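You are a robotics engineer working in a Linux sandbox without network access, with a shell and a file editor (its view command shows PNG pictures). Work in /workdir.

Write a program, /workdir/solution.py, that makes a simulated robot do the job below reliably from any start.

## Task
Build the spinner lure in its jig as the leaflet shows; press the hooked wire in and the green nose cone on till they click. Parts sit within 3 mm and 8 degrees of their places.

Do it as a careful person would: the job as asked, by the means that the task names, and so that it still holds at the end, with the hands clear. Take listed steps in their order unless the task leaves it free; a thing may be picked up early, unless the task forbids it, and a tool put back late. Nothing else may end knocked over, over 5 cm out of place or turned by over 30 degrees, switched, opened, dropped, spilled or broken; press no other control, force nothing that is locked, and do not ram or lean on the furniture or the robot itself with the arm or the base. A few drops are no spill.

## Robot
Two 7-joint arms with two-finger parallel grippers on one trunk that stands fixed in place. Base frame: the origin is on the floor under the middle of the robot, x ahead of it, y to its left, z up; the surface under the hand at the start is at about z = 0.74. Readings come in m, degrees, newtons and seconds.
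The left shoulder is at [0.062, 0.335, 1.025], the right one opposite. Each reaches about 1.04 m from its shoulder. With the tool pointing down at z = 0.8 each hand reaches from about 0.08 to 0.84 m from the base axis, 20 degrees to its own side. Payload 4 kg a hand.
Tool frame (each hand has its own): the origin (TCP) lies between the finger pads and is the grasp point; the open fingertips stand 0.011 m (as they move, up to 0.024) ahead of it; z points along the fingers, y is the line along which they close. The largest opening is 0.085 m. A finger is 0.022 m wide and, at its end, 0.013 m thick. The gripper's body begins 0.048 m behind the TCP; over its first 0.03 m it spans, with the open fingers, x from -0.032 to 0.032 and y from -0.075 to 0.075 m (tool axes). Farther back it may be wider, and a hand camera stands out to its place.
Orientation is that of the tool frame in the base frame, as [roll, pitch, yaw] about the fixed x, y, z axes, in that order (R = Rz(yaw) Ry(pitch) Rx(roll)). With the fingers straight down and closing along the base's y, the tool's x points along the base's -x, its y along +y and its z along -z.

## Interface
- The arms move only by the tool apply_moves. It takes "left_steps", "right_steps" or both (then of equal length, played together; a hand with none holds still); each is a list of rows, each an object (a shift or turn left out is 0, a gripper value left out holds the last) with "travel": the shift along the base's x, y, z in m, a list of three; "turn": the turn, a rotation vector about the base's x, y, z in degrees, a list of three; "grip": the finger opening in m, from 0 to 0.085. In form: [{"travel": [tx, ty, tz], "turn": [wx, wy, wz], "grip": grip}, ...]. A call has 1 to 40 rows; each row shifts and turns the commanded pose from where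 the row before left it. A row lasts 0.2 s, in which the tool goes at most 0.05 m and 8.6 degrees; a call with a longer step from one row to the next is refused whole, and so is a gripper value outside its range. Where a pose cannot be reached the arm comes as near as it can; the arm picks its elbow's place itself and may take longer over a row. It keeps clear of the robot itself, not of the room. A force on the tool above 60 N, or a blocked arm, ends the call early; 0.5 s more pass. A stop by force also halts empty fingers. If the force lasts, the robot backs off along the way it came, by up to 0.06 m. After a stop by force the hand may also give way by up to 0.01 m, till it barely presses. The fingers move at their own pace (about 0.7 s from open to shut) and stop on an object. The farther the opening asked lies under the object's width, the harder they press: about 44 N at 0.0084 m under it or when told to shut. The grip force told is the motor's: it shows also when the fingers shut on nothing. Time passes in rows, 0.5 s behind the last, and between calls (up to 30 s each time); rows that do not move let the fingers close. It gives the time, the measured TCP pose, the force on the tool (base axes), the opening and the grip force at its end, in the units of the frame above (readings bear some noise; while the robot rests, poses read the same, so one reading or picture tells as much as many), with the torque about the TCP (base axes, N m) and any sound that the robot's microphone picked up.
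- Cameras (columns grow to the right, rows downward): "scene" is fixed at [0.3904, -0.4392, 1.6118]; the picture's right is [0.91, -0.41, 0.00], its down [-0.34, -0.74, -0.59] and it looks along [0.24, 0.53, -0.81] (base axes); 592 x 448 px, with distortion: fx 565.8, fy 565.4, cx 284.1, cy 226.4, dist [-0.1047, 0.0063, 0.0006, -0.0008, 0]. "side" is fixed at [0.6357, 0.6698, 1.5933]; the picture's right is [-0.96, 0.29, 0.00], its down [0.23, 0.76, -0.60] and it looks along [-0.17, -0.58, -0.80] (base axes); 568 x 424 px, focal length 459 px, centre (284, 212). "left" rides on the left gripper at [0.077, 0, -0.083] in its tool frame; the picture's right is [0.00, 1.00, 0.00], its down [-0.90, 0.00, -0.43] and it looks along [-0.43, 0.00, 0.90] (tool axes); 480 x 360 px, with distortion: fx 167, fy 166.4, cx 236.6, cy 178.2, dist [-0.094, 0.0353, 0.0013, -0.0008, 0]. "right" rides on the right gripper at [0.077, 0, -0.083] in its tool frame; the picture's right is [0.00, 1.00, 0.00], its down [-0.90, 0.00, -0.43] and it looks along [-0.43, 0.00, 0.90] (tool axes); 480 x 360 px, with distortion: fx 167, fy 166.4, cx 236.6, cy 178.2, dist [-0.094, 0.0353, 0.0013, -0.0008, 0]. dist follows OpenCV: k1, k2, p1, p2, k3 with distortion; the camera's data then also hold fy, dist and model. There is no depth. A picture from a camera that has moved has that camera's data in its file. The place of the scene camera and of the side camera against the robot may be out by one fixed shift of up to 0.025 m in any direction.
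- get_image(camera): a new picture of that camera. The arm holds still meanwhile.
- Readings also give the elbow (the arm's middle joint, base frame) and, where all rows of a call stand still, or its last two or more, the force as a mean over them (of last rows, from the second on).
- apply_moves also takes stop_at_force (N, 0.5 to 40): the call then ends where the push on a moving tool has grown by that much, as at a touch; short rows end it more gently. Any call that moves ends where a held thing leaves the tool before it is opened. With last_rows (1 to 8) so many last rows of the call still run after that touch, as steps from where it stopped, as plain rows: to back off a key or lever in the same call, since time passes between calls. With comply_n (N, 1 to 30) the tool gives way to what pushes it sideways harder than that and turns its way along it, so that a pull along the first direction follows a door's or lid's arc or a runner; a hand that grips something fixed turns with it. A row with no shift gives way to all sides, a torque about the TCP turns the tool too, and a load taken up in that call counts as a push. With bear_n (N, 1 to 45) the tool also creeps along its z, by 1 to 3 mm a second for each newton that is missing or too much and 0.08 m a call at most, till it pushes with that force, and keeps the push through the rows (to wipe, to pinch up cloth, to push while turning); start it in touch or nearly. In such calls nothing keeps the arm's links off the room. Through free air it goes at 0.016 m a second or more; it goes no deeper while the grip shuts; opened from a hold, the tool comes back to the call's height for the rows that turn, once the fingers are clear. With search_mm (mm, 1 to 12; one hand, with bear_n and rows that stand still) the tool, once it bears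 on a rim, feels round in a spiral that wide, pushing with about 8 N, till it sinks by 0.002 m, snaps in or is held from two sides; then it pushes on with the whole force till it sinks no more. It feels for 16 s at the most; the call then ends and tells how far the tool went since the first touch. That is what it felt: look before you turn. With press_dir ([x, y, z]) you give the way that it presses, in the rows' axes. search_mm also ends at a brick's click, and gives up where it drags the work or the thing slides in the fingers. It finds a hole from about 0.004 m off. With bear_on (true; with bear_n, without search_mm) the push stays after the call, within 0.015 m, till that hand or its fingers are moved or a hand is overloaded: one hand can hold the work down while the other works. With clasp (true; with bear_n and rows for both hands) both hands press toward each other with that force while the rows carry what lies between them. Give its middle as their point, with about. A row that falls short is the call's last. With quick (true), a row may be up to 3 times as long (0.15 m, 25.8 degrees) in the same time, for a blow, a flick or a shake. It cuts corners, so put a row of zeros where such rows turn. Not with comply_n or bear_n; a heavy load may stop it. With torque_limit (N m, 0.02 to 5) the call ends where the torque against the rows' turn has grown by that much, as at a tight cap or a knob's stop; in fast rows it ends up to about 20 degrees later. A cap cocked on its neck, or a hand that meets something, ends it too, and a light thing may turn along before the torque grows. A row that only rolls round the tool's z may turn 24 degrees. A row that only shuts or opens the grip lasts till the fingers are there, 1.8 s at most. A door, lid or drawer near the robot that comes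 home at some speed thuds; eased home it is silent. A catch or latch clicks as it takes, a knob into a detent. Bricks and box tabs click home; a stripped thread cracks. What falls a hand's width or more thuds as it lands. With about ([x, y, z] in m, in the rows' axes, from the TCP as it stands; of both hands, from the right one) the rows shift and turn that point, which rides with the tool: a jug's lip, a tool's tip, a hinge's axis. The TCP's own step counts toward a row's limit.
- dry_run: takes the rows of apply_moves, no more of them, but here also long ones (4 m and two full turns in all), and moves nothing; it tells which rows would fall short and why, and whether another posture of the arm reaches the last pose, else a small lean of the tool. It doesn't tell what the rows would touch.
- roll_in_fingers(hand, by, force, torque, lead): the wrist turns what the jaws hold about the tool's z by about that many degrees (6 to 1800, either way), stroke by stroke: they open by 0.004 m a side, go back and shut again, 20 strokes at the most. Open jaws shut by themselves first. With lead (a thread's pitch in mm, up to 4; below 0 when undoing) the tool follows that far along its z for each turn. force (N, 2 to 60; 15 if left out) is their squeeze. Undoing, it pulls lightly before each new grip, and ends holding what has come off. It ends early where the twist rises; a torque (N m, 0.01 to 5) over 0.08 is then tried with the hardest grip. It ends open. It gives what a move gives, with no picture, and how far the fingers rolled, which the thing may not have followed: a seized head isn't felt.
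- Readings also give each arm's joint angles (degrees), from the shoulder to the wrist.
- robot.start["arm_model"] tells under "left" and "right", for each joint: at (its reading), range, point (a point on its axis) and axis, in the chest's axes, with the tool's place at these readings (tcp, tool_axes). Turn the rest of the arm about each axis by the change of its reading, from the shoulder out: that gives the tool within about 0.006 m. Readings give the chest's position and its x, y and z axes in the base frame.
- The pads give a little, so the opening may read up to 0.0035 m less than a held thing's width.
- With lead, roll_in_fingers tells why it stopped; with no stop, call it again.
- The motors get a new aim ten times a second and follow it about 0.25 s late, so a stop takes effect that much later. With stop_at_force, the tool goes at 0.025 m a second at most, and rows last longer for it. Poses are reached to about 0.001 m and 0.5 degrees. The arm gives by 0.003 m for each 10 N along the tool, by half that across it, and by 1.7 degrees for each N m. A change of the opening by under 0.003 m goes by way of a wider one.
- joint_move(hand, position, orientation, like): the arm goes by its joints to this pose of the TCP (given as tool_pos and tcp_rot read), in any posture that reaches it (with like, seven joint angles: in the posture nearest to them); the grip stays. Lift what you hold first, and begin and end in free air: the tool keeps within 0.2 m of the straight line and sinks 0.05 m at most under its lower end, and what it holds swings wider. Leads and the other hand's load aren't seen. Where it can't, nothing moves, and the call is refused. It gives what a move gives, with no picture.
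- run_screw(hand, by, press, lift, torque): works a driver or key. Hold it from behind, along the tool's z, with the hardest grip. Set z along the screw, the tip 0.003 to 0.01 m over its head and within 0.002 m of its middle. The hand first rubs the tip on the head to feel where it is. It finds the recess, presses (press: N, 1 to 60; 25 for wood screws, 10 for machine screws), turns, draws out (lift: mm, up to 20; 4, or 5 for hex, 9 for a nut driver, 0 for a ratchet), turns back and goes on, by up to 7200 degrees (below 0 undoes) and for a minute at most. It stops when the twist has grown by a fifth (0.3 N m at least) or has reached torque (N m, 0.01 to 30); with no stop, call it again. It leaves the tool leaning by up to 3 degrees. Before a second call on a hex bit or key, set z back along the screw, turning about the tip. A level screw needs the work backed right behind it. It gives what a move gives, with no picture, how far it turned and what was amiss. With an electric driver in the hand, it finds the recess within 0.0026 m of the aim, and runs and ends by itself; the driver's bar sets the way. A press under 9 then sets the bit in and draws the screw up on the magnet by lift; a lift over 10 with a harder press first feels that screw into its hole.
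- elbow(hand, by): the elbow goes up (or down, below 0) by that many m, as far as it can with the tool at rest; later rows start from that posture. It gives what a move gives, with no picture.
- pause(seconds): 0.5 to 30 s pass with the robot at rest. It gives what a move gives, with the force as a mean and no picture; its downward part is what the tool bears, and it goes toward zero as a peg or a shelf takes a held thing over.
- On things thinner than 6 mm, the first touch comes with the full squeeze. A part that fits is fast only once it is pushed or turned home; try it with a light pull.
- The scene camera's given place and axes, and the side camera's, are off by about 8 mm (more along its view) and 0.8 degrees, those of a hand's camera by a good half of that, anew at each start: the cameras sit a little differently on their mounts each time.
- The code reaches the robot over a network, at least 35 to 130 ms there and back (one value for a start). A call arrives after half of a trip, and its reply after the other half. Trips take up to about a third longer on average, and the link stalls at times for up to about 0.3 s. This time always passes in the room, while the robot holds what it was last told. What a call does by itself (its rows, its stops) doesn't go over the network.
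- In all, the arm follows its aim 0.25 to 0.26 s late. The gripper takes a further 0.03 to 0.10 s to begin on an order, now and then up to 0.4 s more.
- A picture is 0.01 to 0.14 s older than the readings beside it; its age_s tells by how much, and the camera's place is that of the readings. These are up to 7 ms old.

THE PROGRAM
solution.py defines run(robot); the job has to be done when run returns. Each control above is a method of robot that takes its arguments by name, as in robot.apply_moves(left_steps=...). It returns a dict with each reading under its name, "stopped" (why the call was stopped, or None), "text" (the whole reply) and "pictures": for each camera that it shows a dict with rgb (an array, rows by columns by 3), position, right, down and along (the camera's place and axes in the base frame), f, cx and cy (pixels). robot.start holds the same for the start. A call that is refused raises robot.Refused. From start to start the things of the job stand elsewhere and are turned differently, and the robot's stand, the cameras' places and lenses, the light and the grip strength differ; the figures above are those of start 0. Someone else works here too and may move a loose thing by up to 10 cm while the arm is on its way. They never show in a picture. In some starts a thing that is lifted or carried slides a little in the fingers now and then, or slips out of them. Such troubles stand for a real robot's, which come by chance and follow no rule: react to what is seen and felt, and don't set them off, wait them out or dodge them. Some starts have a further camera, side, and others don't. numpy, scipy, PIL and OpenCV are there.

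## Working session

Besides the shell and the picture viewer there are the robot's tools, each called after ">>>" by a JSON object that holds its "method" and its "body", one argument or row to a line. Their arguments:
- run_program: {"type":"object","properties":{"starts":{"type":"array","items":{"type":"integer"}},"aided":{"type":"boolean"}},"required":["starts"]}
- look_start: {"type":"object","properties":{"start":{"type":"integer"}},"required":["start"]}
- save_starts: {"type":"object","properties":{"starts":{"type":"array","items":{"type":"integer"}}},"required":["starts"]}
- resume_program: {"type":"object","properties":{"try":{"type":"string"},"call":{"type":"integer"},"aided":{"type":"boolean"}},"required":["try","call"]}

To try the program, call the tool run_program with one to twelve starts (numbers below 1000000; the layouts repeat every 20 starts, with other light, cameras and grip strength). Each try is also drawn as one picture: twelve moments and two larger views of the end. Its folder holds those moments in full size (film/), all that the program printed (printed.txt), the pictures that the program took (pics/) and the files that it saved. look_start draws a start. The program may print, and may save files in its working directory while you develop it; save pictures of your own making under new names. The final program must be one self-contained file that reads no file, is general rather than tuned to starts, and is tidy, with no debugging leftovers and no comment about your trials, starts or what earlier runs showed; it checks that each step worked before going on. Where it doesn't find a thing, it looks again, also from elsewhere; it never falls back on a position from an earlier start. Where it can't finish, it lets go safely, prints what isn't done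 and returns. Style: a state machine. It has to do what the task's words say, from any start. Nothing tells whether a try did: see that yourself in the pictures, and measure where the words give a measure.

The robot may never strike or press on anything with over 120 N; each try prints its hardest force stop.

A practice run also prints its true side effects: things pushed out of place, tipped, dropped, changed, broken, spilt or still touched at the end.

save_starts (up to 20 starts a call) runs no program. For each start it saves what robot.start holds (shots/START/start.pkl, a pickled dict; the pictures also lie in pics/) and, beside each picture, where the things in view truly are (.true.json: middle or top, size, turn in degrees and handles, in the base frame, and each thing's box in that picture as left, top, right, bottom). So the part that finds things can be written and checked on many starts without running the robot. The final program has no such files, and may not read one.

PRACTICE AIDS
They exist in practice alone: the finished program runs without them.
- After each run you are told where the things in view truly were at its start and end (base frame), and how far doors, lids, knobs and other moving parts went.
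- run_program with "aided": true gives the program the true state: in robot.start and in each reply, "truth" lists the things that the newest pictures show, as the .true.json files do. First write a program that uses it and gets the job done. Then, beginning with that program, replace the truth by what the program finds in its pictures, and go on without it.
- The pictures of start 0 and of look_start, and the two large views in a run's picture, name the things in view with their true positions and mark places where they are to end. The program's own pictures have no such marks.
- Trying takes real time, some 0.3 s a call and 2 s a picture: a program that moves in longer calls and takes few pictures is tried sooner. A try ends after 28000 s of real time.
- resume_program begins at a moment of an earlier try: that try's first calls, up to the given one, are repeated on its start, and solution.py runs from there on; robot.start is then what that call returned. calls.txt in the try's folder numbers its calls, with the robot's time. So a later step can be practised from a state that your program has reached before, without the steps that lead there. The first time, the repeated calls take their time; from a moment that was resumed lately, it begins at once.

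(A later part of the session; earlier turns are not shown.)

```bash
cd /workdir/dev; cat c_view.py d_fixed.py
```

```text
# -------------------------------------------------------------------- cameras

class View:
    """A hand camera's picture with the camera's model. The camera sits where its arm's lens says."""

    def __init__(self, picture, arm):
        self.rgb = picture["rgb"].astype(np.float32)
        self.focal = np.array([picture["f"], picture.get("fy", picture["f"])])
        self.centre = np.array([picture["cx"], picture["cy"]]) - 0.5
        self.dist = np.array(picture.get("dist", np.zeros(5)), float)
        self.arm, self.tool, self.gap, self.other_arm = arm, arm.pose, arm.gap, arm.other.shape()
        self.free, self.maps = (None, None), {}

    @property
    def camera(self):
        return self.tool @ self.arm.lens

    def from_tool(self, tool):
        """What this camera would have in view with the tool elsewhere."""
        self.open_room()
        view = copy.copy(self)
        view.tool, view.other_arm = tool, self.arm.other.shape()
        return view

    def distorted(self, xy):
        k1, k2, p1, p2, k3 = self.dist
        x, y = xy[..., 0], xy[..., 1]
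        r = x * x + y * y
        gain = 1 + r * (k1 + r * (k2 + r * k3))
        return np.stack([x * gain + 2 * p1 * x * y + p2 * (r + 2 * x * x),
                         y * gain + p1 * (r + 2 * y * y) + 2 * p2 * x * y], -1)

    def project(self, points, camera=None):
        local = (camera or self.camera).into(points)
        xy = local[..., :2] / np.maximum(local[..., 2:], 1e-4)
        return self.distorted(np.clip(xy, -2.2, 2.2)) * self.focal + self.centre

    def rays(self, pixels):
        target = (np.asarray(pixels, float) - self.centre) / self.focal
        xy = target.copy()
        for _ in range(12):
            xy += 0.8 * (target - self.distorted(xy))
        return unit(np.concatenate([xy, np.ones_like(xy[..., :1])], -1) @ self.camera.R.T)

    def hand_mask(self):
        """The pixels that the camera's own hand covers."""
        half, tip = self.gap / 2, tip_reach(self.gap)
        pieces = [[(0.038, y, z) for y in (-0.04, 0.04) for z in (-0.052, -0.085)]]
        for s in (-1, 1):
            pieces.append([(x, s * (half + y), tip - z) for x in (-0.011, 0.011) for y in (0, 0.008) for z in (0, 0.04)]
                          + [(x, s * (half + 0.015), tip - 0.03) for x in (-0.009, 0.009)])
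            pieces.append([(x, s * (half + y), tip - z) for x in (-0.014, 0.019)
                           for y, z in ((0.002, 0.04), (0.014, 0.035), (0.03, 0.05))]
                          + [(0.02, s * y, -0.07) for y in (0.004, 0.05)] + [(0.0, s * 0.075, -0.06)])
        mask = np.zeros(self.rgb.shape[:2], np.uint8)
        for piece in pieces:
            corners = self.project(np.array(piece), self.arm.lens)
            cv2.fillConvexPoly(mask, cv2.convexHull(np.round(corners).astype(np.int32)), 1)
        return mask

    def open_room(self):
        """For each pixel, how far off the camera's own hand and the picture's border are."""
        if self.free[0] is not self.arm.lens:
            hidden = self.hand_mask()
            hidden[0], hidden[-1], hidden[:, 0], hidden[:, -1] = 1, 1, 1, 1
            self.free = (self.arm.lens, cv2.distanceTransform(1 - hidden, cv2.DIST_L2, 3))
        return self.free[1]

    def sees(self, points, margin=3, solid=True):
        """Which points are in the picture, not behind its hand, nor (if solid) the other arm or a leaflet."""
        local = self.camera.into(points)
        ahead = (local[..., 2] > 0.02) & (norm(local[..., :2]) < 2.1 * local[..., 2])
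        clear = ahead & (sample(self.open_room(), self.project(points)) > margin)
        if solid and clear.any():
            balls, fingers = self.other_arm
            spots, centres = local[clear], self.camera.into(balls[:, :3])
            nearest = unit(spots) @ centres.T
            along = np.clip(nearest, 0, norm(spots)[:, None])
            hidden = np.any(np.sum(centres ** 2, 1) - 2 * along * nearest + along ** 2 < balls[:, 3] ** 2, -1)
            for box in (*fingers, *self.arm.room.screens.values()):
                hidden |= behind_box(self.camera.p, points[clear], *box)
            clear[clear.copy()] = ~hidden
        return clear

    def scale(self, points):
        """Pixels to the metre at these points."""
        return self.focal[0] / np.maximum(self.camera.into(points)[..., 2], 0.02)

    def map(self, maker):
        """A map that is worked out from this picture, once."""
        if maker not in self.maps:
            self.maps[maker] = maker(self.rgb).astype(np.float32)
        return self.maps[maker]


def sample(image, pixels):
    """The picture's values at any places, between its pixels too."""
    flat = np.asarray(pixels, np.float32).reshape(-1, 2)
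    if len(flat) == 0:
        return np.zeros((*np.shape(pixels)[:-1], *image.shape[2:]), np.float32)
    padded = np.resize(flat, (-(-len(flat) // 512), 512, 2))
    values = cv2.remap(image, padded, None, cv2.INTER_LINEAR, borderMode=cv2.BORDER_REPLICATE)
    return values.reshape(-1, *image.shape[2:])[:len(flat)].reshape(*np.shape(pixels)[:-1], *image.shape[2:])


def outline_normals(view, pose, points, tangents, outward):
    """The pixels of a model's outline at a pose, and the outward normals there, in a picture."""
    points, tangents, outward = pose.out(points), tangents @ pose.R.T, outward @ pose.R.T
    pixels = view.project(points)
    normals = unit(view.project(points + 1e-4 * tangents) - pixels)[:, ::-1] * [1, -1]
    side = np.sum(normals * (view.project(points + 1e-4 * outward) - pixels), 1)
    return pixels, normals * np.where(side < 0, -1, 1)[:, None]


def profiles(image, pixels, normals, reach):
    """The picture along each normal in half pixels, smoothed a little along the outline."""
    steps = np.arange(-reach, reach + 0.01, 0.5)
    lines = pixels[:, None] + steps[:, None] * normals[:, None]
    sideways = normals[:, None, ::-1] * [0.7, -0.7]
    return steps, np.mean([sample(image, lines + k * sideways) for k in (-1, 0, 1)], 0)


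def peaks(steps, scores):
    """Where each row of scores is highest, between the steps too, and how high it is."""
    best = np.clip(scores.argmax(1), 1, scores.shape[1] - 2)
    a, b, c = (scores[np.arange(len(best)), best + k] for k in (-1, 0, 1))
    shift = np.clip(0.5 * (a - c) / np.minimum(a - 2 * b + c, -1e-9), -1, 1)
    return steps[best] + shift * (steps[1] - steps[0]), b


def falling_edges(image, pixels, normals, reach):
    """The places near an outline where a picture falls most steeply outward, and by how much."""
    steps, values = profiles(image, pixels, normals, reach + 1.5)
    fall = values[:, :-6] + values[:, 1:-5] + values[:, 2:-4] - values[:, 4:-2] - values[:, 5:-1] - values[:, 6:]
    offsets, strength = peaks(steps[3:-3], fall / 3)
    return pixels + offsets[:, None] * normals, strength


def blur(image, sigma):
    return cv2.GaussianBlur(image, (0, 0), sigma)


def climb(score, pose, spread, rounds=12, count=250):
    """Search round a pose, along and about its own axes, for the one that scores best."""
    random = np.random.default_rng(1)
    mean, cover = np.zeros(6), np.diag(np.square(spread))
    best = (-np.inf, pose)
    for _ in range(rounds):
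        steps = random.multivariate_normal(mean, cover, count)
        steps[0] = mean
        places, axes = pose.out(steps[:, :3]), pose.R @ Rotation.from_rotvec(steps[:, 3:]).as_matrix()
        scores = score(places, axes)
        top = np.argsort(-scores)[:count // 8]
        if scores[top[0]] > best[0]:
            best = (scores[top[0]], Pose(places[top[0]], axes[top[0]]))
        mean = steps[top].mean(0)
        cover = 0.3 * cover + 0.8 * np.cov(steps[top].T)
    return best


def placed(points, places, axes):
    """Model points at many poses."""
    return places[:, None] + points @ axes.transpose(0, 2, 1)


def fit(views, pose, match, reaches, slack, start=None):
    """Move a model till its points lie on the marks that match() finds for them in the pictures.

    match(view, pose, reach) gives model points, their marks, the normals there and weights.
    slack is how far the model may well be off the pose, along and about its own axes.
    Gives the pose, and the weight of the marks that agree with it in each picture.
    """
    start = pose.inv() @ (start or pose)
    x = np.r_[start.p, Rotation.from_matrix(start.R).as_rotvec()]

    def moved(x):
        return pose @ Pose(x[:3], rotvec(x[3:]))

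    def misfit(x):
        return [np.sum((view.project(moved(x).out(points)) - marks) * normals, 1)
                for view, (points, marks, normals, _) in zip(views, found)]

    for reach in reaches:
        found = [match(view, moved(x), reach) for view in views]
        weights = np.concatenate([f[3] for f in found])
        for width in np.array([1.0, 0.5, 0.3, 0.25]) * max(reach, 1.6):
            error = np.concatenate(misfit(x))
            J = np.column_stack([np.concatenate(misfit(x + 1e-5 * e)) - error for e in np.eye(6)]) / 1e-5
            trust = weights / (1 + (error / width) ** 2) ** 2
            prior = 1 / np.square(slack)
            x = x - np.linalg.solve(J.T @ (J * trust[:, None]) + np.diag(prior), J.T @ (trust * error) + prior * x)
    return moved(x), np.array([np.sum(f[3] * (np.abs(error) < 0.9)) for f, error in zip(found, misfit(x))])


# ------------------------------------- the board, the jig and the leaflets
# The board's and the jig's frames lie in their tops, with y along their length.
# A leaflet's frame lies in the middle of its foot, with x pointing to its back.

BOARD_SIZE = np.array([0.22, 0.32, 0.009])
HOLDER_SIZE, HOLDER_PLACE = np.array([0.025, 0.05, 0.034]), np.array([0.055, 0.105, 0.017])
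PLATE_SIZE, JIG_HEIGHT = np.array([0.09, 0.12, 0.0144]), 0.052
LEAFLET_SIZE, LEAFLET_LEAN = np.array([0.17, 0.42, 0.30]), turn(EY, 28)


def warmth(rgb):
    return (rgb[..., 0] - rgb[..., 2]) / (rgb.sum(-1) + 20)


def lightness(rgb):
    return np.log((blur(rgb.min(-1), 0.7) + 5) / (np.median(rgb.min(-1)) + 5))


def level_grid(low, high, z, step):
    x, y = np.meshgrid(np.arange(low[0], high[0], step), np.arange(low[1], high[1], step), indexing="ij")
    return np.stack([x, y, np.full(x.shape, z)], -1)


def mosaic(views, maker, grid, least=0.3):
    """The mean of a map over the pictures that see each point of a grid; near pictures count more."""
    total, count = 0, 0
    for view in views:
        seen = view.sees(grid, 5) * np.clip(view.scale(grid) / 800, 0, 1) ** 2
        total, count = total + seen * sample(view.map(maker), view.project(grid)), count + seen
    return (total / (count + least)).astype(np.float32)


def summits(image, apart, count):
    """Rows and columns of the highest local peaks."""
    places = np.argwhere((image == ndimage.maximum_filter(image, 2 * apart + 1)) & (image > 0))
    return places[np.argsort(-image[tuple(places.T)])[:count]]


def rectangle(size, count):
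    """Points round a level rectangle, with their tangents and outward normals."""
    spread = np.linspace(-0.47, 0.47, count)[:, None]
    sides = [(EX, EY), (EY, EX), (-EX, EY), (-EY, EX)]
    points = np.vstack([(out / 2 + spread * along) * [*size[:2], 0] for out, along in sides])
    return points, np.repeat([s[1] for s in sides], count, 0), np.repeat([s[0] for s in sides], count, 0)


def find_edges(image, grid, sides, headings, count, apart=None):
    """Poses, the best first, at which a mosaic falls outward over all the sides (points, normals) of a shape."""
    step = grid[1, 0, 0] - grid[0, 0, 0]
    half = int(max(norm(points).max() for points, _ in sides) / step) + 5

    def fall(points, outward, R):
        kernel = np.zeros((2 * half + 1, 2 * half + 1), np.float32)
        for offset in (-3, -2, -1, 1, 2, 3):
            cells = np.round((points / step + offset * outward) @ R.T).astype(int) + half
            np.add.at(kernel, (cells[:, 0], cells[:, 1]), -np.sign(offset) / (3 * len(points)))
        return cv2.filter2D(image, -1, kernel)

    scores = np.array([np.min([fall(*side, turn(UP, heading)) for side in sides], 0) for heading in headings])
    return [(Pose(grid[row, column], turn(UP, headings[scores[:, row, column].argmax()])), scores[:, row, column].max())
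            for row, column in summits(scores.max(0), apart or half // 2, count)]


def find_rectangles(image, grid, size, count):
    points, _, outward = rectangle(size, 30)
    return find_edges(image, grid, list(zip(np.split(points, 4), np.split(outward, 4))), range(-90, 90, 5), count)


def tan(rgb):
    return rgb[..., 0] - rgb[..., 2]


def match_board(view, board, reach):
    """The far edges of the board's top."""
    points, tangents, outward = rectangle(BOARD_SIZE, 40)
    keep = view.sees(board.out(points), 3 + reach) & (np.sum((board.into(view.camera.p) - points) * outward, 1) < 0.01)
    pixels, normals = outline_normals(view, board, points[keep], tangents[keep], outward[keep])
    edges, strength = falling_edges(view.map(tan), pixels, normals, reach)
    return points[keep], edges, normals, 1.0 * (strength > 0.4 * np.median(np.r_[strength, 1]))


def find_board(views, jig, table_z):
    """The top of the parts board, which lies to the left of the jig, or None."""
    grid = level_grid((0.05, jig.p[1] - 0.05), (1.0, 0.9), table_z + BOARD_SIZE[2], 0.005)
    found = [(min(board_sides(views, pose, 0.015, 0.02, 0), default=0), pose)
             for pose, _ in find_rectangles(mosaic(views, warmth, grid, 0.01), grid, BOARD_SIZE, 3)]
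    plain, board = max(found, key=lambda result: result[0], default=(0, None))
    return board if plain > 0.5 else None


def fit_board(views, board):
    return fit(views, board, match_board, (12, 8, 4, 2), [0.01, 0.01, 1e-5, 1e-5, 1e-5, 0.1])[0]


def board_sides(views, board, within=0.005, without=0.012, least_scale=500):
    """For each side of the board that the pictures see, along how much of it they show wood inside and none outside."""
    points, _, outward = rectangle(BOARD_SIZE, 40)
    inside, outside = board.out(points - within * outward), board.out(points + without * outward)
    seen = np.array([view.sees(inside, 4) & view.sees(outside, 4) & (view.scale(inside) > least_scale)
                     for view in views])
    falls = np.array([sample(view.map(warmth), view.project(inside)) - sample(view.map(warmth), view.project(outside))
                      for view in views])
    return [np.mean(side_falls[side] > 0.05) for side, side_falls in zip(np.split(seen, 4, 1), np.split(falls, 4, 1))
            if side.sum() > 15]


def calibrate(arm, views, board):
    """Fit the board's top and the lens's place on the hand to the board's edges in several views."""
    prior = np.r_[np.full(3, 0.006), np.full(3, 0.012), 0.1]

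    def model(x):
        return board.nudged([*x[:2], 0, 0, 0, x[2]]), LENS.nudged(x[3:9])

    def misfit(x):
        top, lens = model(x)
        errors = [np.sum((view.project(top.out(points), view.tool @ lens) - edges) * normals, 1)[good > 0] + x[9]
                  for view, (points, edges, normals, good) in zip(views, found)]
        return np.concatenate([*errors, 0.3 * x[3:] / prior])

    x = np.zeros(10)
    for reach in (12, 8, 4, 2.5, 2):
        top, arm.lens = model(x)
        found = [match_board(view, top, reach) for view in views]
        x = least_squares(misfit, x, loss="cauchy", f_scale=max(0.3, reach / 8), x_scale=1e-3, max_nfev=25).x
    top, arm.lens = model(x)
    return top, np.median(np.abs(misfit(x)))


def shade(rgb):
    return -rgb.mean(-1)


def match_plate(view, jig, reach):
    """The outline of the jig's dark plate: its top's far edges and its foot's near ones."""
    points, tangents, outward = rectangle(PLATE_SIZE, 20)
    eye = jig.into(view.camera.p)
    near = np.sum((eye - points) * outward, 1) > 0
    points = points + np.outer(np.where(near, 0.003, PLATE_SIZE[2]) - JIG_HEIGHT, UP)
    block_levels = np.linspace(-0.035, 0, 8)[:, None, None]
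    crossings = points + (eye - points) * (block_levels - points[:, 2:]) / (eye[2] - points[:, 2:])
    keep = view.sees(jig.out(points), 3 + reach) & ~np.all(np.abs(crossings[..., :2]) < [0.014, 0.029], -1).any(0)
    pixels, normals = outline_normals(view, jig, points[keep], tangents[keep], outward[keep])
    edges, strength = falling_edges(view.map(shade), pixels, normals, reach)
    contrast = strength / (10 - sample(view.map(shade), edges))
    return points[keep], edges, normals, np.clip(contrast / 0.15 - 0.4, 0, 1) * np.where(near[keep], 0.4, 1)


def fit_jig(views, jig, slack=0.003):
    """The jig's pose near a guess, and how much of its outline the pictures show there."""
    reaches = (8, 4, 2, 1.5) if slack > 0.004 else (4, 2, 1.5)
    jig, agreeing = fit(views, jig, match_plate, reaches, [slack, slack, 1e-4, 1e-5, 1e-5, 15 * slack])
    return jig, agreeing.sum() / 40


def light_top(views, jig):
    """How much lighter the pictures show the rim of the jig's slot than its plate."""
    rim, plate = rectangle([0.016, 0.042], 8)[0], rectangle([0.07, 0.1], 8)[0] + (PLATE_SIZE[2] - JIG_HEIGHT) * UP
    return np.mean([np.percentile(sample(view.map(lightness), view.project(jig.out(rim))), 75)
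                    - np.median(sample(view.map(lightness), view.project(jig.out(plate))))
                    for view in views if view.sees(jig.p[None])[0]] or [0])


def find_jig(views, table_z):
    """The jig's pose, or None."""
    grid = level_grid((0.1, -0.7), (0.9, 0.7), table_z + 0.008, 0.004)
    found = find_rectangles(-mosaic(views, lightness, grid, 0.01), grid, PLATE_SIZE, 12)
    fits = [fit_jig(views, pose.moved((JIG_HEIGHT - 0.008) * UP), 0.008) for pose, score in found if score > 0.08]
    return max((found for found in fits if found[1] > 0.8 and light_top(views, found[0]) > 0.5),
               key=lambda found: found[1], default=[None])[0]


def leaflet_outline(count):
    """Points along a leaflet's foot and up its flanks, with their tangents and outward normals."""
    _, width, height = LEAFLET_SIZE
    face, counts = LEAFLET_LEAN[:, 2], [4 * count, count, count]
    foot = np.outer(np.linspace(-0.48, 0.48, 4 * count), width * EY)
    flank = np.outer(np.linspace(0.03, 0.6, count), height * face)
    return (np.vstack([foot, flank + width / 2 * EY, flank - width / 2 * EY]),
            np.repeat([EY, face, face], counts, 0), np.repeat([-face, EY, -EY], counts, 0))


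def match_leaflet(view, leaflet, reach):
    points, tangents, outward = leaflet_outline(10)
    keep = view.sees(leaflet.out(points), 3 + reach, solid=False)
    pixels, normals = outline_normals(view, leaflet, points[keep], tangents[keep], outward[keep])
    edges, strength = falling_edges(view.map(lightness), pixels, normals, reach)
    return points[keep], edges, normals, np.clip(strength / 0.15 - 0.5, 0, 1)


def fit_leaflet(views, leaflet):
    return fit(views, leaflet, match_leaflet, (14, 8, 4, 2), [0.01, 0.01, 1e-5, 1e-5, 1e-5, 0.03])[0]


def shows_paper(views, leaflet):
    """Whether a good part of a leaflet's face is light in all pictures that have it in view from the front."""
    _, width, height = LEAFLET_SIZE
    grid = level_grid((0.05, -0.45), (0.9, 0.46), 0, 0.05).reshape(-1, 3)
    face = leaflet.out(grid[:, :2] @ [height * LEAFLET_LEAN[:, 2], width * EY])
    for view in views:
        seen = face[view.sees(face, 4, solid=False)]
        if len(seen) > 40 and leaflet.into(view.camera.p) @ LEAFLET_LEAN[:, 0] < -0.05:
            if np.mean(sample(view.map(lightness), view.project(seen)) > 0.3) < 0.15:
                return False
    return True


def find_leaflets(views, table_z):
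    """The poses of the leaflets that stand on the table, facing the robot."""
    points, _, outward = leaflet_outline(6)
    inside, outside = points - 0.008 * outward, points + 0.01 * unit(outward * [1, 1, 0])
    grid = level_grid((0.3, -1.1), (1.15, 0.8), table_z, 0.006)
    table, leaflets = mosaic(views, lightness, grid, 0.01), []
    for seed, _ in find_edges(table, grid, [(points[:24], -EX)], range(-44, 45, 4), 20, apart=6):
        seen = np.array([view.sees(seed.out(points), 6) for view in views])
        seen = seen / np.maximum(seen.sum(0), 1)

        def score(places, axes):
            falls = sum(weight * np.clip(sample(view.map(lightness), view.project(placed(inside, places, axes)))
                                         - sample(view.map(lightness), view.project(placed(outside, places, axes))),
                                         -0.6, 0.6) for view, weight in zip(views, seen))
            return np.sqrt(np.clip(falls[:, :24].mean(1), 0, 1) * np.clip(falls[:, 24:].mean(1) + 0.02, 0, 1))

        leaflets.append(climb(score, seed, [0.008, 0.05, 0, 0, 0, 0.04], 8, 160))
    kept, least = [], 0.2
    for plain, pose in sorted(leaflets, key=lambda result: -result[0]):
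        if plain > least and all(norm(pose.p - other.p) > 0.3 for other in kept) and shows_paper(views, pose):
            kept.append(pose)
            least = max(least, plain / 2)
    return kept


def find_holder(views, board):
    """The wooden block on the board: it stands in one of two corners, and has a dark slot."""
    slot = np.outer(np.linspace(-0.012, 0.012, 7), EY) + HOLDER_SIZE[2] / 2 * UP
    places = [board @ Pose(HOLDER_PLACE * [side, side, 1]) for side in (1, -1)]
    return min(places, key=lambda place: mosaic(views, lightness, place.out(slot)).mean())


class Ground:
    """The stretch of table round the parts board and the jig, where loose parts may lie."""

    def __init__(self, board, jig, table_z, doubts):
        self.board, self.jig, self.table_z, self.doubts = board, jig, table_z, doubts
        self.low = np.minimum(board.p[:2] - [0.3, 0.33], jig.p[:2] - [0.2, 0.255])
        self.high = np.maximum(board.p[:2] + [0.33, 0.3], jig.p[:2] + 0.2)

    def round(self, point, reach):
        ground = copy.copy(self)
        ground.low, ground.high = point[:2] - reach, point[:2] + reach
        return ground

    def grid(self, height, step=0.002):
        return level_grid(self.low, self.high, self.table_z + height, step)

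    def likelihood(self, points):
        """Nil in the jig's block, and less for each close look that has shown nothing at a place."""
        doubts = sum(norm((points - doubt)[..., :2]) < 0.02 for doubt in self.doubts)
        return np.any(np.abs(self.jig.into(points)[..., :2]) > [0.015, 0.033], -1) * 0.65 ** doubts

    def ranked(self, found):
        """Poses with their scores, the likeliest first."""
        return sorted(found, key=lambda result: -result[1] * self.likelihood(result[0].p))

    def sunk(self, points, radii):
        """How deep balls reach into the table, the board or the jig's plate."""
        rises = [size[2] * np.all(np.abs(top.into(points)[..., :2]) < size[:2] / 2 - 0.002, -1)
                 for top, size in ((self.board, BOARD_SIZE), (self.jig, PLATE_SIZE))]
        return np.maximum(self.table_z + np.maximum(*rises) + radii - points[..., 2], 0).max(-1)

    def under(self, z):
        """The height of the table or of the board, whichever is nearer."""
        return self.table_z + BOARD_SIZE[2] * (z > self.table_z + BOARD_SIZE[2] / 2)
```

```bash
cd /workdir/dev; cat e_wire.py f_parts.py g_propeller.py k_grasp.py
```

```text
# ------------------------------------------------------------ the hooked wire
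# Its frame has the origin in the collar, z toward the tip and x toward the hook's point.

WIRE_RADIUS, COLLAR_RADIUS, COLLAR_HALF = 0.0015, 0.006, 0.007
WIRE_TIP, WIRE_FOOT, BEND = 0.1145, -0.0605, 0.013


def wire_sketch():
    """Points along the wire's middle with their tangents, the shaft's first."""
    knee = WIRE_FOOT + WIRE_RADIUS + BEND
    shaft = np.r_[np.arange(knee + 0.004, -0.01, 0.004), np.arange(0.012, WIRE_TIP - 0.001, 0.004)]
    leg = np.arange(knee + 0.004, -0.013, 0.004)
    bend = np.radians(np.arange(0, 181, 15))
    points = np.vstack([np.outer(shaft, UP), np.outer(leg, UP) + 2 * BEND * EX,
                        np.column_stack([BEND - BEND * np.cos(bend), 0 * bend, knee - BEND * np.sin(bend)])])
    tangents = np.vstack([np.tile(UP, (len(shaft) + len(leg), 1)),
                          np.column_stack([np.sin(bend), 0 * bend, -np.cos(bend)])])
    return points, tangents, len(shaft)


WIRE_POINTS, WIRE_TANGENTS, SHAFT_POINTS = wire_sketch()
WIRE_BALLS = np.vstack([np.column_stack([WIRE_POINTS, np.full(len(WIRE_POINTS), 0.002)]),
                        [[0, 0, z, COLLAR_RADIUS + 0.001] for z in (-0.004, 0.004)],
                        [[0, 0, WIRE_TIP - 0.001, 0.002], [2 * BEND, 0, -0.012, 0.002]]])


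def shifted(image, dx, dy):
    return cv2.warpAffine(image, np.array([[1, 0, dx], [0, 1, dy]], float), image.shape[1::-1],
                          borderMode=cv2.BORDER_REPLICATE)


def stands_out(core, one_side, other_side):
    """How much a thing differs, in the same way, from what lies on both sides of it."""
    return np.sqrt(np.clip(np.sum((core - one_side) * (core - other_side), -1), 0, None)) / (core.mean(-1) + 25)


def line_field(rgb):
    """For each pixel, how plainly a thin line runs there, as a vector at twice the angle of its normal."""
    smooth, field = blur(rgb, 0.6), 0
    for direction in range(0, 180, 30):
        dx, dy, _ = level(direction)
        lines = np.maximum(*(stands_out(smooth, shifted(smooth, width * dx, width * dy),
                                        shifted(smooth, -width * dx, -width * dy)) for width in (2.0, 3.4)))
        field = field + lines[..., None] * level(2 * direction)[:2].astype(np.float32)
    field = blur(field, 0.6)
    field *= (norm(field) / (norm(field) ** 2 + 0.1 ** 2))[..., None]
    return 0.5 * field + 0.8 * blur(field, 1.8)


def doubled(tangents):
    x, y = tangents[..., 0], tangents[..., 1]
    return np.stack([y * y - x * x, -2 * x * y], -1) / np.maximum(x * x + y * y, 1e-18)[..., None]


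def along_field(view, maker, points, tangents, places, axes):
    """How well a map of directions agrees with each point of a model's lines, at many poses."""
    pixels = view.project(placed(points, places, axes))
    steps = view.project(placed(points + 1e-4 * tangents, places, axes)) - pixels
    return np.sum(sample(view.map(maker), pixels) * doubled(steps), -1)


def overall(sections):
    """A mean of some sections' scores that is high only where all of them are."""
    return np.exp(np.log(np.maximum(sections, -0.1) + 0.15).mean(1)) - 0.15


def distinctness(score, pose, slide):
    """How much better a thing fits at a pose than slid to either side. A mere straight edge fits all along."""
    scores = score(pose.out(np.outer([0, -1, -0.5, 0.5, 1], slide)), np.tile(pose.R, (5, 1, 1)))
    return scores[0] - scores[1:].mean()


def darkness(rgb):
    """Where the picture is a dark grey, against what lies round about."""
    bright = blur(rgb.max(-1), 0.8)
    ground = blur(cv2.morphologyEx(bright, cv2.MORPH_CLOSE, np.ones((21, 21))), 2)
    return np.clip((0.85 - (bright + 5) / (ground + 5)) / 0.35, 0, 1)


def wire_score(views, pose, hook=True):
    """A measure, for poses near the given one, of how well the pictures show the wire there, or its shaft alone."""
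    count = len(WIRE_POINTS) if hook else SHAFT_POINTS
    points, tangents = WIRE_POINTS[:count:2], WIRE_TANGENTS[:count:2]
    collar = np.outer([-0.004, 0, 0.004], UP)
    kinds = np.r_[np.digitize(points[:, 2], [0, 0.06]) + 3 * (points[:, 0] > 0.001) + (points[:, 0] > 0.025), 5, 5, 5]
    sections = kinds[:, None] == np.unique(kinds)
    seen = [view.sees(pose.out(np.vstack([points, collar]))) * min(view.scale(pose.p) / 800, 1.5) for view in views]
    weights = np.sum(seen, 0) @ sections + 2

    def score(places, axes):
        total = np.zeros((len(places), len(weights)))
        for view, weight in zip(views, seen):
            if weight.any():
                lines = along_field(view, line_field, points, tangents, places, axes)
                dark = sample(view.map(darkness), view.project(placed(collar, places, axes)))
                total += np.hstack([lines, dark]) * weight @ sections
        return overall((total + 0.3) / weights)

    return score


def match_wire(view, pose, reach):
    """The middle line of the wire, and the middle of its dark collar."""
    sideways = unit(np.cross(UP, pose.into(view.camera.p)))
    points = np.vstack([WIRE_POINTS, np.zeros((2, 3))])
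    tangents = np.vstack([WIRE_TANGENTS, UP, sideways])
    radii = np.r_[np.full(len(WIRE_POINTS), WIRE_RADIUS), COLLAR_RADIUS, COLLAR_HALF]
    weights = np.r_[np.ones(len(WIRE_POINTS)), 3, 6]
    keep = view.sees(pose.out(points), 4)
    points, tangents, radii, weights = points[keep], tangents[keep], radii[keep], weights[keep]
    pixels, normals = outline_normals(view, pose, points, tangents, tangents)
    half = (radii * view.scale(pose.out(points)))[:, None, None]
    steps = np.arange(-reach - 0.5, reach + 0.51, 0.5)
    way = normals[:, None]

    def band(offset):
        middle = pixels[:, None] + (steps[:, None] + offset) * way
        return np.mean([sample(view.rgb, middle + k * way[..., ::-1] * [0.8, -0.8]) for k in (-1, 1)], 0)

    inner = np.maximum(0.4 * half, half - 1.1)
    core, sides = (band(-inner) + band(inner)) / 2, (band(-half - 1.1), band(half + 1.1))
    darker = 2 * core.max(-1) < (sides[0] + sides[1]).max(-1)
    likely = np.where(darker | (radii == WIRE_RADIUS)[:, None], 1, 0.4)
    offsets, strength = peaks(steps, stands_out(core, *sides) * likely)
    return points, pixels + offsets[:, None] * normals, normals, weights * np.clip(strength / 0.1 - 0.7, 0, 1)


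def fit_wire(views, pose, shift, turns, hook=True, pivot=0.0, ground=None):
    """The wire's pose near a guess, and how well the pictures bear it out.

    It turns about a pivot on its shaft. Where it lies on the ground, its middle stays above that.
    """
    spread = np.r_[shift * np.ones(3), np.radians(turns)]
    score, guess, collar = wire_score(views, pose, hook), pose @ Pose(pivot * UP), Pose(-pivot * UP)

    def sunk(places, axes):
        balls = WIRE_BALLS[np.abs(WIRE_BALLS[:, 2]) < 0.04]
        return ground.sunk(placed(balls[:, :3], places, axes), balls[:, 3] - 0.001) if ground else 0

    def held_back(places, axes):
        steps = np.hstack([guess.into(places), Rotation.from_matrix(guess.R.T @ axes).as_rotvec()])
        places = places + axes @ collar.p
        return score(places, axes) - 0.008 * np.sum((steps / spread) ** 2, 1) - 60 * sunk(places, axes)

    def match(view, pose, reach):
        points, marks, normals, weights = match_wire(view, pose @ collar, reach)
        return collar.out(points), marks, normals, weights * (hook | (points[:, 0] < 0.001))

    rough = climb(held_back, guess, spread)[1]
    found = fit(views, guess, match, (2.5, 1.5, 1.5), spread, rough)[0] @ collar
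    if sunk(found.p[None], found.R[None]) > 0.001:
        found = fit(views, rough, match, (1.5, 1.5), spread * [1, 0.03, 1, 0.05, 1, 0.05])[0] @ collar
    score = wire_score(views, found, hook)
    return found, distinctness(score, found, 0.04 * UP if hook else 0.02 * unit(EX + EY))


def lying_wire(views, collars, slopes):
    """The best pose for a lying wire with its collar at one of some places, and its score."""
    best = (-np.inf, None)
    for heading in range(0, 360, 15):
        for side in (90, -90):
            ways = np.array([frame(level(heading + off) + slope * UP, level(heading + off + side))
                             for off in (0, -3, 3, -6, 6) for slope in slopes])
            places, axes = np.repeat(collars, len(ways), 0), np.tile(ways, (len(collars), 1, 1))
            scores = wire_score(views, Pose(collars.mean(0), ways[0]))(places, axes)
            if scores.max() > best[0]:
                best = (scores.max(), Pose(places[scores.argmax()], axes[scores.argmax()]))
    return best[1], distinctness(wire_score(views, best[1]), best[1], 0.04 * UP)


def find_wire(views, ground):
    """The places, with scores, where a dark collar with a thin shaft and a hook shows. The likeliest comes first.

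    On the jig's dark plate the collar does not stand out, so it is tried everywhere there.
    """
    grid = ground.grid(0.010)
    dark = mosaic(views, darkness, grid)
    collars = [grid[row, column] for row, column in summits(blur(dark, 2) - blur(dark, 5), 9, 8)]
    found = [lying_wire([view for view in views if view.sees(collar[None])[0]],
                        collar + np.outer([-0.004, 0.005], UP), (0, -0.12, 0.12)) for collar in collars]
    jig, height = ground.jig, PLATE_SIZE[2] + COLLAR_RADIUS - JIG_HEIGHT
    plate = jig.out(level_grid(-PLATE_SIZE / 2, PLATE_SIZE / 2 + 0.005, height, 0.005))
    over = sorted((view for view in views if view.sees(plate).all()), key=lambda view: norm(view.camera.p - jig.p))
    found = ground.ranked(found)[:3] + [lying_wire([view], plate.reshape(-1, 3), [0]) for view in over[:2]]
    return ground.ranked([fit_wire(views, pose, 0.004, (3, 3, 12), ground=ground) for pose, _ in found])


def shaft_offset(view, wire, lowest):
    """Where a picture shows the standing wire's bare shaft: a level direction, the offset along it, and a weight."""
    points = wire.out(np.outer(np.arange(max(lowest, WIRE_TIP - 0.04), WIRE_TIP - 0.0015, 0.001), UP))
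    sideways = unit(np.cross(wire.z, view.camera.p - wire.p))
    points = points[view.sees(points, 4)]
    if len(points) < 3 or angle(view.camera.p - points[0], wire.z) < 20:
        return sideways, 0.0, 0.0
    steps = np.arange(-6, 6.01, 0.25) * MM
    beside = WIRE_RADIUS + 1.3 / view.scale(points[0])

    def band(offset):
        return sample(view.rgb, view.project(points[:, None] + (steps[:, None] + offset) * sideways))

    sides = band(-beside), band(beside)
    plain = np.minimum(np.mean([stands_out(band(k * MM), *sides) for k in (-0.8, 0, 0.8)], 0), 0.3).mean(0)
    offsets, strength = peaks(steps, (ndimage.gaussian_filter1d(plain, 1.5) * np.exp(-(steps / 0.0033) ** 2))[None])
    return sideways, offsets[0], float(np.clip(strength[0] / 0.04 - 0.5, 0, 1))


def fit_shaft(views, wire, lowest):
    """The standing wire, shifted to where the pictures show its shaft above a height in its frame."""
    ways, offsets, weights = (np.array(a) for a in zip(*(shaft_offset(view, wire, lowest) for view in views)))
    weighted = ways.T * weights
    return wire.moved(np.linalg.solve(weighted @ ways + 0.05 * np.eye(3), weighted @ offsets)), weights.sum()


# ------------------------------------------------------------ the round parts
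# A part's frame has the origin at half its height and z along its bore, toward its top.

def sphere_directions(count):
    z = np.linspace(1, -1, count)
    around = 2.399963 * np.arange(count)
    return np.column_stack([np.sqrt(1 - z * z) * np.cos(around), np.sqrt(1 - z * z) * np.sin(around), z])


AXES = sphere_directions(700)
NUDGES = np.vstack([sphere_directions(30) * size for size in (0.3, 0.65, 1)])


def touching_planes(view, part, near):
    """Planes through the camera that touch the part's outline: normals, offsets and pixels to the metre."""
    if not view.sees(near[None], 0, solid=False)[0]:
        return None
    patches, scale = view.map(part.patches), view.scale(near)
    rays = np.array([level(a)[:2] for a in range(0, 360, 6)])
    inside = np.round(view.project(near) + np.vstack([rays * r * part.reach * scale for r in (0.2, 0.5, 0.8)]))
    counts = np.bincount(sample(patches, inside).astype(int))[1:]
    if counts.sum() < 15:
        return None
    patch = (patches == counts.argmax() + 1).astype(np.uint8)
    hull = cv2.convexHull(cv2.findNonZero(patch))
    cv2.fillConvexPoly(patch, hull, 1)
    middle = np.argwhere(patch).mean(0)[::-1]
    steps = np.arange(0, 2.5 * part.reach * scale, 0.25)
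    length = 0.25 * sample(patch.astype(np.float32), middle + steps[:, None] * rays[:, None]).sum(1)
    edges, strength = falling_edges(blur(view.map(part.tinted), 0.7), middle + (length[:, None] + 0.4) * rays, rays, 2)
    length = ndimage.gaussian_filter1d(ndimage.median_filter(norm(edges - middle), 5, mode="wrap"), 0.8, mode="wrap")
    edges = middle + length[:, None] * rays
    spots = view.camera.p + view.rays(edges) * norm(near - view.camera.p)
    good = view.sees(spots, 1) & (strength > 0.25 * np.median(strength))
    good = ndimage.minimum_filter1d(good, 3, mode="wrap")
    outward = rays[::2]
    farthest = (outward @ edges.T).argmax(1)
    outward, marks = outward[good[farthest]], edges[farthest[good[farthest]]]
    normals = unit(np.cross(view.rays(marks + outward[:, ::-1] * [-1, 1]), view.rays(marks)))
    return normals, normals @ view.camera.p, np.full(len(normals), scale)


def brightness(rgb):
    return rgb.max(-1)


def bore_evidence(view, part, middles, axes):
    """How plainly a picture shows the bore's mouth where each pose has it: dark or, seen through, without colour."""
    facing = np.sum(axes * unit(view.camera.p - middles), 1)
    mouths = view.project(middles + axes * (np.sign(facing) * (part.half - 0.002))[:, None])
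    ring = np.array([level(a)[:2] for a in range(0, 360, 45)]) * view.scale(middles[0])

    def contrast(image):
        typical = np.percentile(sample(image, view.project(middles[0]) + np.vstack([ring * 0.003, ring * 0.005])), 60)
        values = sample(image, mouths[:, None] + np.vstack([ring * 0.001, ring * 0.004]))
        values = np.clip(values / max(typical + 1, 1), 0, 1)
        return np.clip(np.sort(values[:, 8:])[:, 1:5].mean(1) - values[:, :8].mean(1), 0, 1)

    seen_through = contrast(view.map(part.tinted)) * (np.abs(facing) > 0.96) * part.bored_through
    plain = np.maximum(contrast(view.map(brightness)), seen_through)
    return (plain - 0.08) * np.clip(np.abs(facing) * 4 - 1.4, 0, 1) * ((facing < 0) | part.bored_through)


def fit_round(views, part, guess, slack, unlikely=None):
    """A round part's pose from its outlines and bore, and the share of the outlines that agrees.

    slack is how far the guess may be off along its axes, and unlikely gives a cost for directions
    of the bore other than the guess's. Without it the part may lie any way, and upright is likeliest.
    """
    found = [(view, touching_planes(view, part, guess.p)) for view in views]
    found = [(view, planes) for view, planes in found if planes is not None and len(planes[0]) >= 8]
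    if not found:
        return guess, 0.0
    normals, offsets, scales = (np.concatenate(a) for a in zip(*(planes for _, planes in found)))
    J = np.column_stack([normals * scales[:, None], np.ones(len(scales))])
    prior = np.zeros((4, 4))
    prior[:3, :3], prior[3, 3] = guess.R @ np.diag(1 / np.square(slack * np.ones(3))) @ guess.R.T, 10

    def judged(axes):
        wanted = (offsets - normals @ guess.p - part.extent(axes @ normals.T)) * scales
        trust = np.ones_like(wanted)
        for width in (2.0, 0.8, 0.5, 0.5):
            weighted = trust[:, :, None] * J
            pull = (wanted[:, None] @ weighted).transpose(0, 2, 1)
            x = np.linalg.solve(weighted.transpose(0, 2, 1) @ J + prior, pull)[..., 0]
            error = wanted - x @ J.T
            trust = 1 / (1 + (error / width) ** 2)
        middles = guess.p + x[:, :3]
        cost = 0.25 * np.sum(np.log1p((error / 0.5) ** 2), 1) + np.sum(x @ prior * x, 1)
        cost -= 15 * sum(np.minimum(view.scale(guess.p) / 1000, 1.5) ** 2 * bore_evidence(view, part, middles, axes)
                         for view, _ in found)
        cost += unlikely(axes) if unlikely else 6 * (axes[:, 2] < -0.5)
        return cost, middles, np.mean(np.abs(error) < 0.7, 1)

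    likeliest = guess.z if unlikely else UP
    axes = np.vstack([guess.z, AXES[AXES @ likeliest > (-0.05 if unlikely or part.reversible else -2)]])
    for spread in (0.08, 0.025, 0):
        cost, middles, shares = judged(axes)
        best = cost.argmin()
        axes = unit(axes[best] + spread * np.vstack([np.zeros(3), NUDGES]))
    pose, share = Pose(middles[best], swing(guess.z, axes[0]) @ guess.R), shares[best]
    plain, middles, shares = judged(likeliest[None])
    if plain[0] < cost[best] + 2.5 or angle(pose.z, likeliest) < 12:
        pose, share = Pose(middles[0], swing(guess.z, likeliest) @ guess.R), shares[0]
    return pose, share * len(found) / max(len(found), sum(view.sees(pose.p[None], 8)[0] for view in views))


def find_round(views, part, ground):
    """The places, with scores, where a round part shows. The likeliest comes first."""
    grid = ground.grid(0.015)
    spots = blur(mosaic(views, part.coloured, grid), 3)
    found = [fit_round(views, part, Pose(grid[row, column]), 0.015)
             for row, column in summits(spots, 8, 4) if spots[row, column] > 0.1]
    return ground.ranked([(pose, share) for pose, share in found
                          if share and 0.003 < pose.p[2] - ground.table_z < 0.035])


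def pale_on_green(rgb):
    return rgb[..., 0] / (rgb[..., 1] + 10)


def fit_eye(views, pose, half):
    """A cone's pose with x in the plane of its eye, from the pictures that look along the cone."""
    above = [view for view in views if angle(view.camera.p - pose.p, pose.z) < 28 and view.sees(pose.p[None], 0)[0]]
    if not above:
        return pose
    ring = np.array([0.003 * bearing(0, slant) + (half + 0.003) * UP for slant in np.linspace(-90, 90, 9)])
    places = pose.out(level_grid((-0.0024, -0.0024), (0.0025, 0.0025), 0, 0.0003).reshape(-1, 3))

    def paleness(points, axes):
        spots = placed(points, places, axes[None])
        return sum(view.scale(pose.p) ** 3 * sample(view.map(pale_on_green), view.project(spots)).sum(1)
                   for view in above)

    def score(axes):
        eye, one_side, other_side = (paleness(ring + aside * EY, axes) for aside in (0, 0.002, -0.002))
        return np.max(eye - (one_side + other_side) / 2 - np.abs(one_side - other_side) / 4)

    turns = [pose.R @ turn(UP, heading) for heading in range(-90, 90)]
    return Pose(pose.p, turns[ndimage.gaussian_filter1d([score(axes) for axes in turns], 14, mode="wrap").argmax()])


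# -------------------------------------------------------------- the propeller
# Its frame has x along the blades.

HUB_RADIUS, HUB_HALF = 0.006, 0.007
BLADE_MIDDLE, BLADE_TIP, BLADE_PITCH = 0.021, 0.0283, 28


def blade_outline():
    """Points round the edges of both blades, with their tangents."""
    half = np.array([(8, 4.2), (11, 5.2), (14, 6.2), (17, 7.1), (20, 7.8), (23, 6.7), (25.6, 4.9), (27.5, 2.3)]) * MM
    flat = np.vstack([half, (BLADE_TIP, 0), half[::-1] * [1, -1]])
    blade = np.column_stack([flat, np.zeros(len(flat))]) @ turn(EX, BLADE_PITCH).T
    tangents = unit(np.gradient(blade, axis=0))
    return np.vstack([blade, blade * [-1, -1, 1]]), np.vstack([tangents, tangents * [-1, -1, 1]])


BLADE_POINTS, BLADE_TANGENTS = blade_outline()
CIRCLE = np.array([level(a) for a in range(0, 360, 30)])
SECTIONS = np.eye(8)[[0] * 6 + [1] * 5 + [2] * 6 + [3] * 6 + [4] * 5 + [5] * 6
                     + [6, 6, 7, 7, 7, 6] * 2 + [6, 7, 7] * 2 + [7] * 6]


def edge_field(rgb):
    """For each pixel, how plainly an edge runs there, as a vector at twice the angle of its normal."""
    smooth = blur(rgb, 0.6)
    dx, dy = (cv2.Scharr(smooth, -1, *order) / 32 for order in ((1, 0), (0, 1)))
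    field = np.stack([np.mean(dx * dx - dy * dy, -1), np.mean(2 * dx * dy, -1)], -1)
    field /= (blur(smooth.mean(-1), 2)[..., None] + 20) ** 2
    field /= norm(field)[..., None] + 0.035 ** 2
    grey = np.clip((0.5 - np.ptp(smooth, axis=-1) / (smooth.max(-1) + 10)) / 0.2, 0, 1)
    return field * ndimage.maximum_filter(grey, 3)[..., None]


def propeller_outline(eye, places, axes):
    """The edges that an eye sees of the propeller at many poses: points and tangents in its frame."""
    toward = unit(np.einsum("ni,nij->nj", eye - places, axes))
    face, aside = np.outer(np.sign(toward[:, 2]) * HUB_HALF, UP)[:, None], unit(np.cross(UP, toward))[:, None]
    flank = [side * HUB_RADIUS * aside + z * UP for side in (-1, 1) for z in (-0.004, 0, 0.004)]
    points = np.concatenate([BLADE_POINTS + 0 * face, face + HUB_RADIUS * CIRCLE, face * 0.65 + 0.0023 * CIRCLE[::2],
                             *flank], 1)
    return points, np.vstack([BLADE_TANGENTS, np.cross(UP, CIRCLE), np.cross(UP, CIRCLE[::2]), np.tile(UP, (6, 1))])


def propeller_score(views, pose):
    """A measure, for poses near the given one, of how well the pictures show the propeller there."""
    seen = [view.sees(pose.out(propeller_outline(view.camera.p, pose.p[None], pose.R[None])[0][0]), 2)
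            * min(view.scale(pose.p) / 1000, 1.5) for view in views]
    weights = np.sum(seen, 0) @ SECTIONS + 1

    def score(places, axes):
        total = np.zeros((len(places), len(weights)))
        for view, weight in zip(views, seen):
            if weight.any():
                outline = propeller_outline(view.camera.p, places, axes)
                total += along_field(view, edge_field, *outline, places, axes) * weight @ SECTIONS
        return overall((total + 0.2) / weights)

    return score


def propeller_likeness(views, pose):
    return distinctness(propeller_score(views, pose), pose, 0.014 * EX)


def fit_propeller(views, pose, shift=0.002, lean=5, roll=8):
    """The propeller's pose near a guess, and how well the pictures bear it out."""
    spread = np.r_[shift * np.ones(3), np.radians([roll, lean, lean])]
    _, pose = climb(propeller_score(views, pose), pose, spread, 7, 160)
    _, pose = climb(propeller_score(views, pose), pose, spread / 3, 7, 120)
    return (pose if pose.z[2] > 0 else pose @ Pose([0, 0, 0], turn(EX, 180))), propeller_likeness(views, pose)


def find_propeller(views, ground):
    """The places, with scores, where two blade outlines and a hub's show. The likeliest comes first."""
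    step = 0.0015
    grid = ground.grid(0.012, step)
    field, count = 0, 0.3
    for view in views:
        seen = view.sees(grid, 5) * np.clip(view.scale(grid) / 800, 0, 1) ** 2
        field, count = field + seen[..., None] * edge_field(sample(view.rgb, view.project(grid))), count + seen
    field = blur((field / count[..., None]).astype(np.float32), 0.8)
    rows, columns = field.shape[:2]
    field = np.pad(field, ((22, 22), (22, 22), (0, 0))).transpose(2, 0, 1).copy()

    def response(points, tangents):
        cells = np.round(points[:, :2] / step).astype(int) + 22
        total = sum(a * field[0, r:r + rows, c:c + columns] + b * field[1, r:r + rows, c:c + columns]
                    for (r, c), (a, b) in zip(cells, doubled(tangents[:, 1::-1]).tolist()))
        return cv2.dilate(np.clip(total / len(points), 0, 1), np.ones((3, 3)))

    points, tangents = propeller_outline(UP, np.zeros((1, 3)), np.eye(3)[None])
    headings = np.arange(0, 180, 10)
    scores = np.array([np.prod([response(points[0, section] @ turn(UP, h).T, tangents[section] @ turn(UP, h).T) + 0.04
                                for section in SECTIONS.T > 0], 0) for h in headings])
    found = []
    for row, column in summits(blur(scores.max(0), 1) * ground.likelihood(grid), 8, 7):
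        start = Pose(grid[row, column], turn(UP, headings[scores[:, row, column].argmax()]))
        near = [view for view in views if view.sees(start.p[None])[0]]
        for roll in (0, 45, -45, 90):
            pose = start @ Pose([0, 0, 0], turn(EX, roll))
            _, pose = climb(propeller_score(near, pose), pose, [0.002, 0.002, 0.003, 0.25, 0.12, 0.12], 4, 100)
            found.append((pose, propeller_likeness(near, pose)))
    return ground.ranked([fit_propeller(views, pose) for pose, _ in ground.ranked(found)[:3]])


# --------------------------------------------------------------------- grasps

LET_GO = 0.009


def finger_points(gap):
    """Points in the tool frame on the ends of both fingers."""
    end = [(x, y, 0) for x in np.linspace(-0.011, 0.011, 7) for y in (0, 0.005, 0.01)]
    flanks = [(x, y, z) for x in (-0.011, 0, 0.011)
              for y, z in ((0.013, 0.004), (0.013, 0.02), (0, 0.02), (0.016, 0.035))]
    return np.array([[x, side * (gap / 2 + y), tip_reach(gap) - z] for side in (-1, 1) for x, y, z in end + flanks])


def pad_spots(deepest, corner=False):
    """Spots on the pads (off their middle, and back from their ends) down their middle or toward a corner."""
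    depths = np.arange(deepest, 0.0008, -0.0002)
    return np.column_stack([(depths - 0.011) * corner, depths])


def inset(spots):
    """How far spots lie within the pads."""
    return np.minimum(0.011 - np.abs(spots[..., 0]), spots[..., 1])


ANY_SPOTS = np.array([(aside, depth) for aside in (0, 3, -3, 5, -5, 7, -7, 8, -8, 9, -9)
                      for depth in (8, 6, 5, 4, 3.3, 2.7, 2.1, 1.5, 1)]) * MM
ANY_SPOTS = ANY_SPOTS[np.argsort(-inset(ANY_SPOTS).round(5), kind="stable")]


def hand_room(pose, gaps, balls):
    """How far the hand stays from some balls, at these openings."""
    if len(balls) == 0:
        return np.inf
    local, least = pose.into(balls[:, :3])[:, None], np.inf
    for gap in gaps:
        middles, half = finger_boxes(gap)
        rest = hand_balls(gap)[4:]
        distances = np.hstack([box_distance(local - middles, half), norm(local - rest[:, :3]) - rest[:, 3]])
        least = min(least, (distances.min(1) - balls[:, 3]).min())
    return least


class Grasp:
    """A way to take a thing: the tool's pose, the opening to come with and the width that is gripped."""

    def __init__(self, pose, opening, width, cost):
        self.pose, self.opening, self.cost = pose, opening, cost
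        self.width = self.narrowest = width
        self.above, self.q = pose.moved(0.05 * UP), None


def pinch(room, others, point, axes, width, spots, cost=0.0):
    """A list with the best grasp of a point with these tool axes, empty where the fingers have no room.

    The point comes to the first of some spots on the pads that the room allows. others are balls
    that the hand should keep clear of.
    """
    grasps, room = [], room.near(point, 0.06 + width / 2)
    places = point - np.column_stack([spots[:, 0], np.zeros(len(spots)), tip_reach(width) - spots[:, 1]]) @ axes.T
    for spare, more in ((0.016, 0), (0.011, 0.6), (0.007, 1.1)):
        if grasps and grasps[-1].cost < cost + more:
            break
        gaps = np.linspace(width, width + spare, 3)
        fingers = np.vstack([finger_points(gap) for gap in gaps]) @ axes.T
        clear = room.distance(places[:, None] + fingers, room.screens).min(1) > 1.5 * MM
        if clear.any():
            pose, hold = Pose(places[clear.argmax()], axes), inset(spots[clear.argmax()])
            free = min(hand_room(pose, gaps, others), room.distance(pose.p + fingers).min() + 0.0025, 0.004)
            grasps.append(Grasp(pose, width + spare, width,
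                                cost + more + 10 * max(1 - hold / 0.004, 0) ** 2 + 6 * (1 - free / 0.004) ** 2))
    return sorted(grasps, key=lambda grasp: grasp.cost)[:1]


def reachable(arm, grasps, limit, onward=lambda grasp: 0.0):
    """The cheapest grasp that the arm reaches, or None; onward tells the cost of what has to follow it."""
    best, least = None, np.inf
    for grasp in sorted(grasps, key=lambda grasp: grasp.cost):
        if grasp.cost > min(least - 0.3, limit):
            break
        grasp.q, cost = arm.posture(grasp.above, 0.002, gap=grasp.opening)
        if grasp.q is None or grasp.cost + cost > least:
            continue
        low = arm.kin.refined(grasp.q, grasp.pose)
        if low is None or arm.clearance(low, grasp.opening, reaching=True) < 0.001:
            continue
        cost += grasp.cost + onward(grasp)
        if cost < least:
            best, least = grasp, cost
    return best


def layings(thing, held, gap):
    """Tool poses that set a held thing down on the origin, each with a cost, the cheapest first."""
    options, hand = [], hand_balls(gap + LET_GO)[4:]
    fingers = np.vstack([finger_points(gap), finger_points(gap + LET_GO)])
    for axis, lean in [(EY, lean) for lean in range(-70, 71, 5)] + [(EX, lean) for lean in range(-40, 41, 5) if lean]:
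        tool = Pose([0, 0, 0], turn(axis, lean) @ leaning(0, 0))
        balls = balls_at(tool @ held, thing.balls)
        foot = (balls[:, 2] - balls[:, 3]).min()
        lowest = min(foot, tool.out(fingers)[:, 2].min(), (tool.out(hand[:, :3])[:, 2] - hand[:, 3]).min() - 0.002)
        options.append((thing.unrest((tool @ held).R) + 700 * (foot - lowest) + abs(lean) / 60,
                        tool.moved(-np.array([*balls[:, :2].mean(0), lowest]))))
    return sorted(options, key=lambda option: option[0])
```

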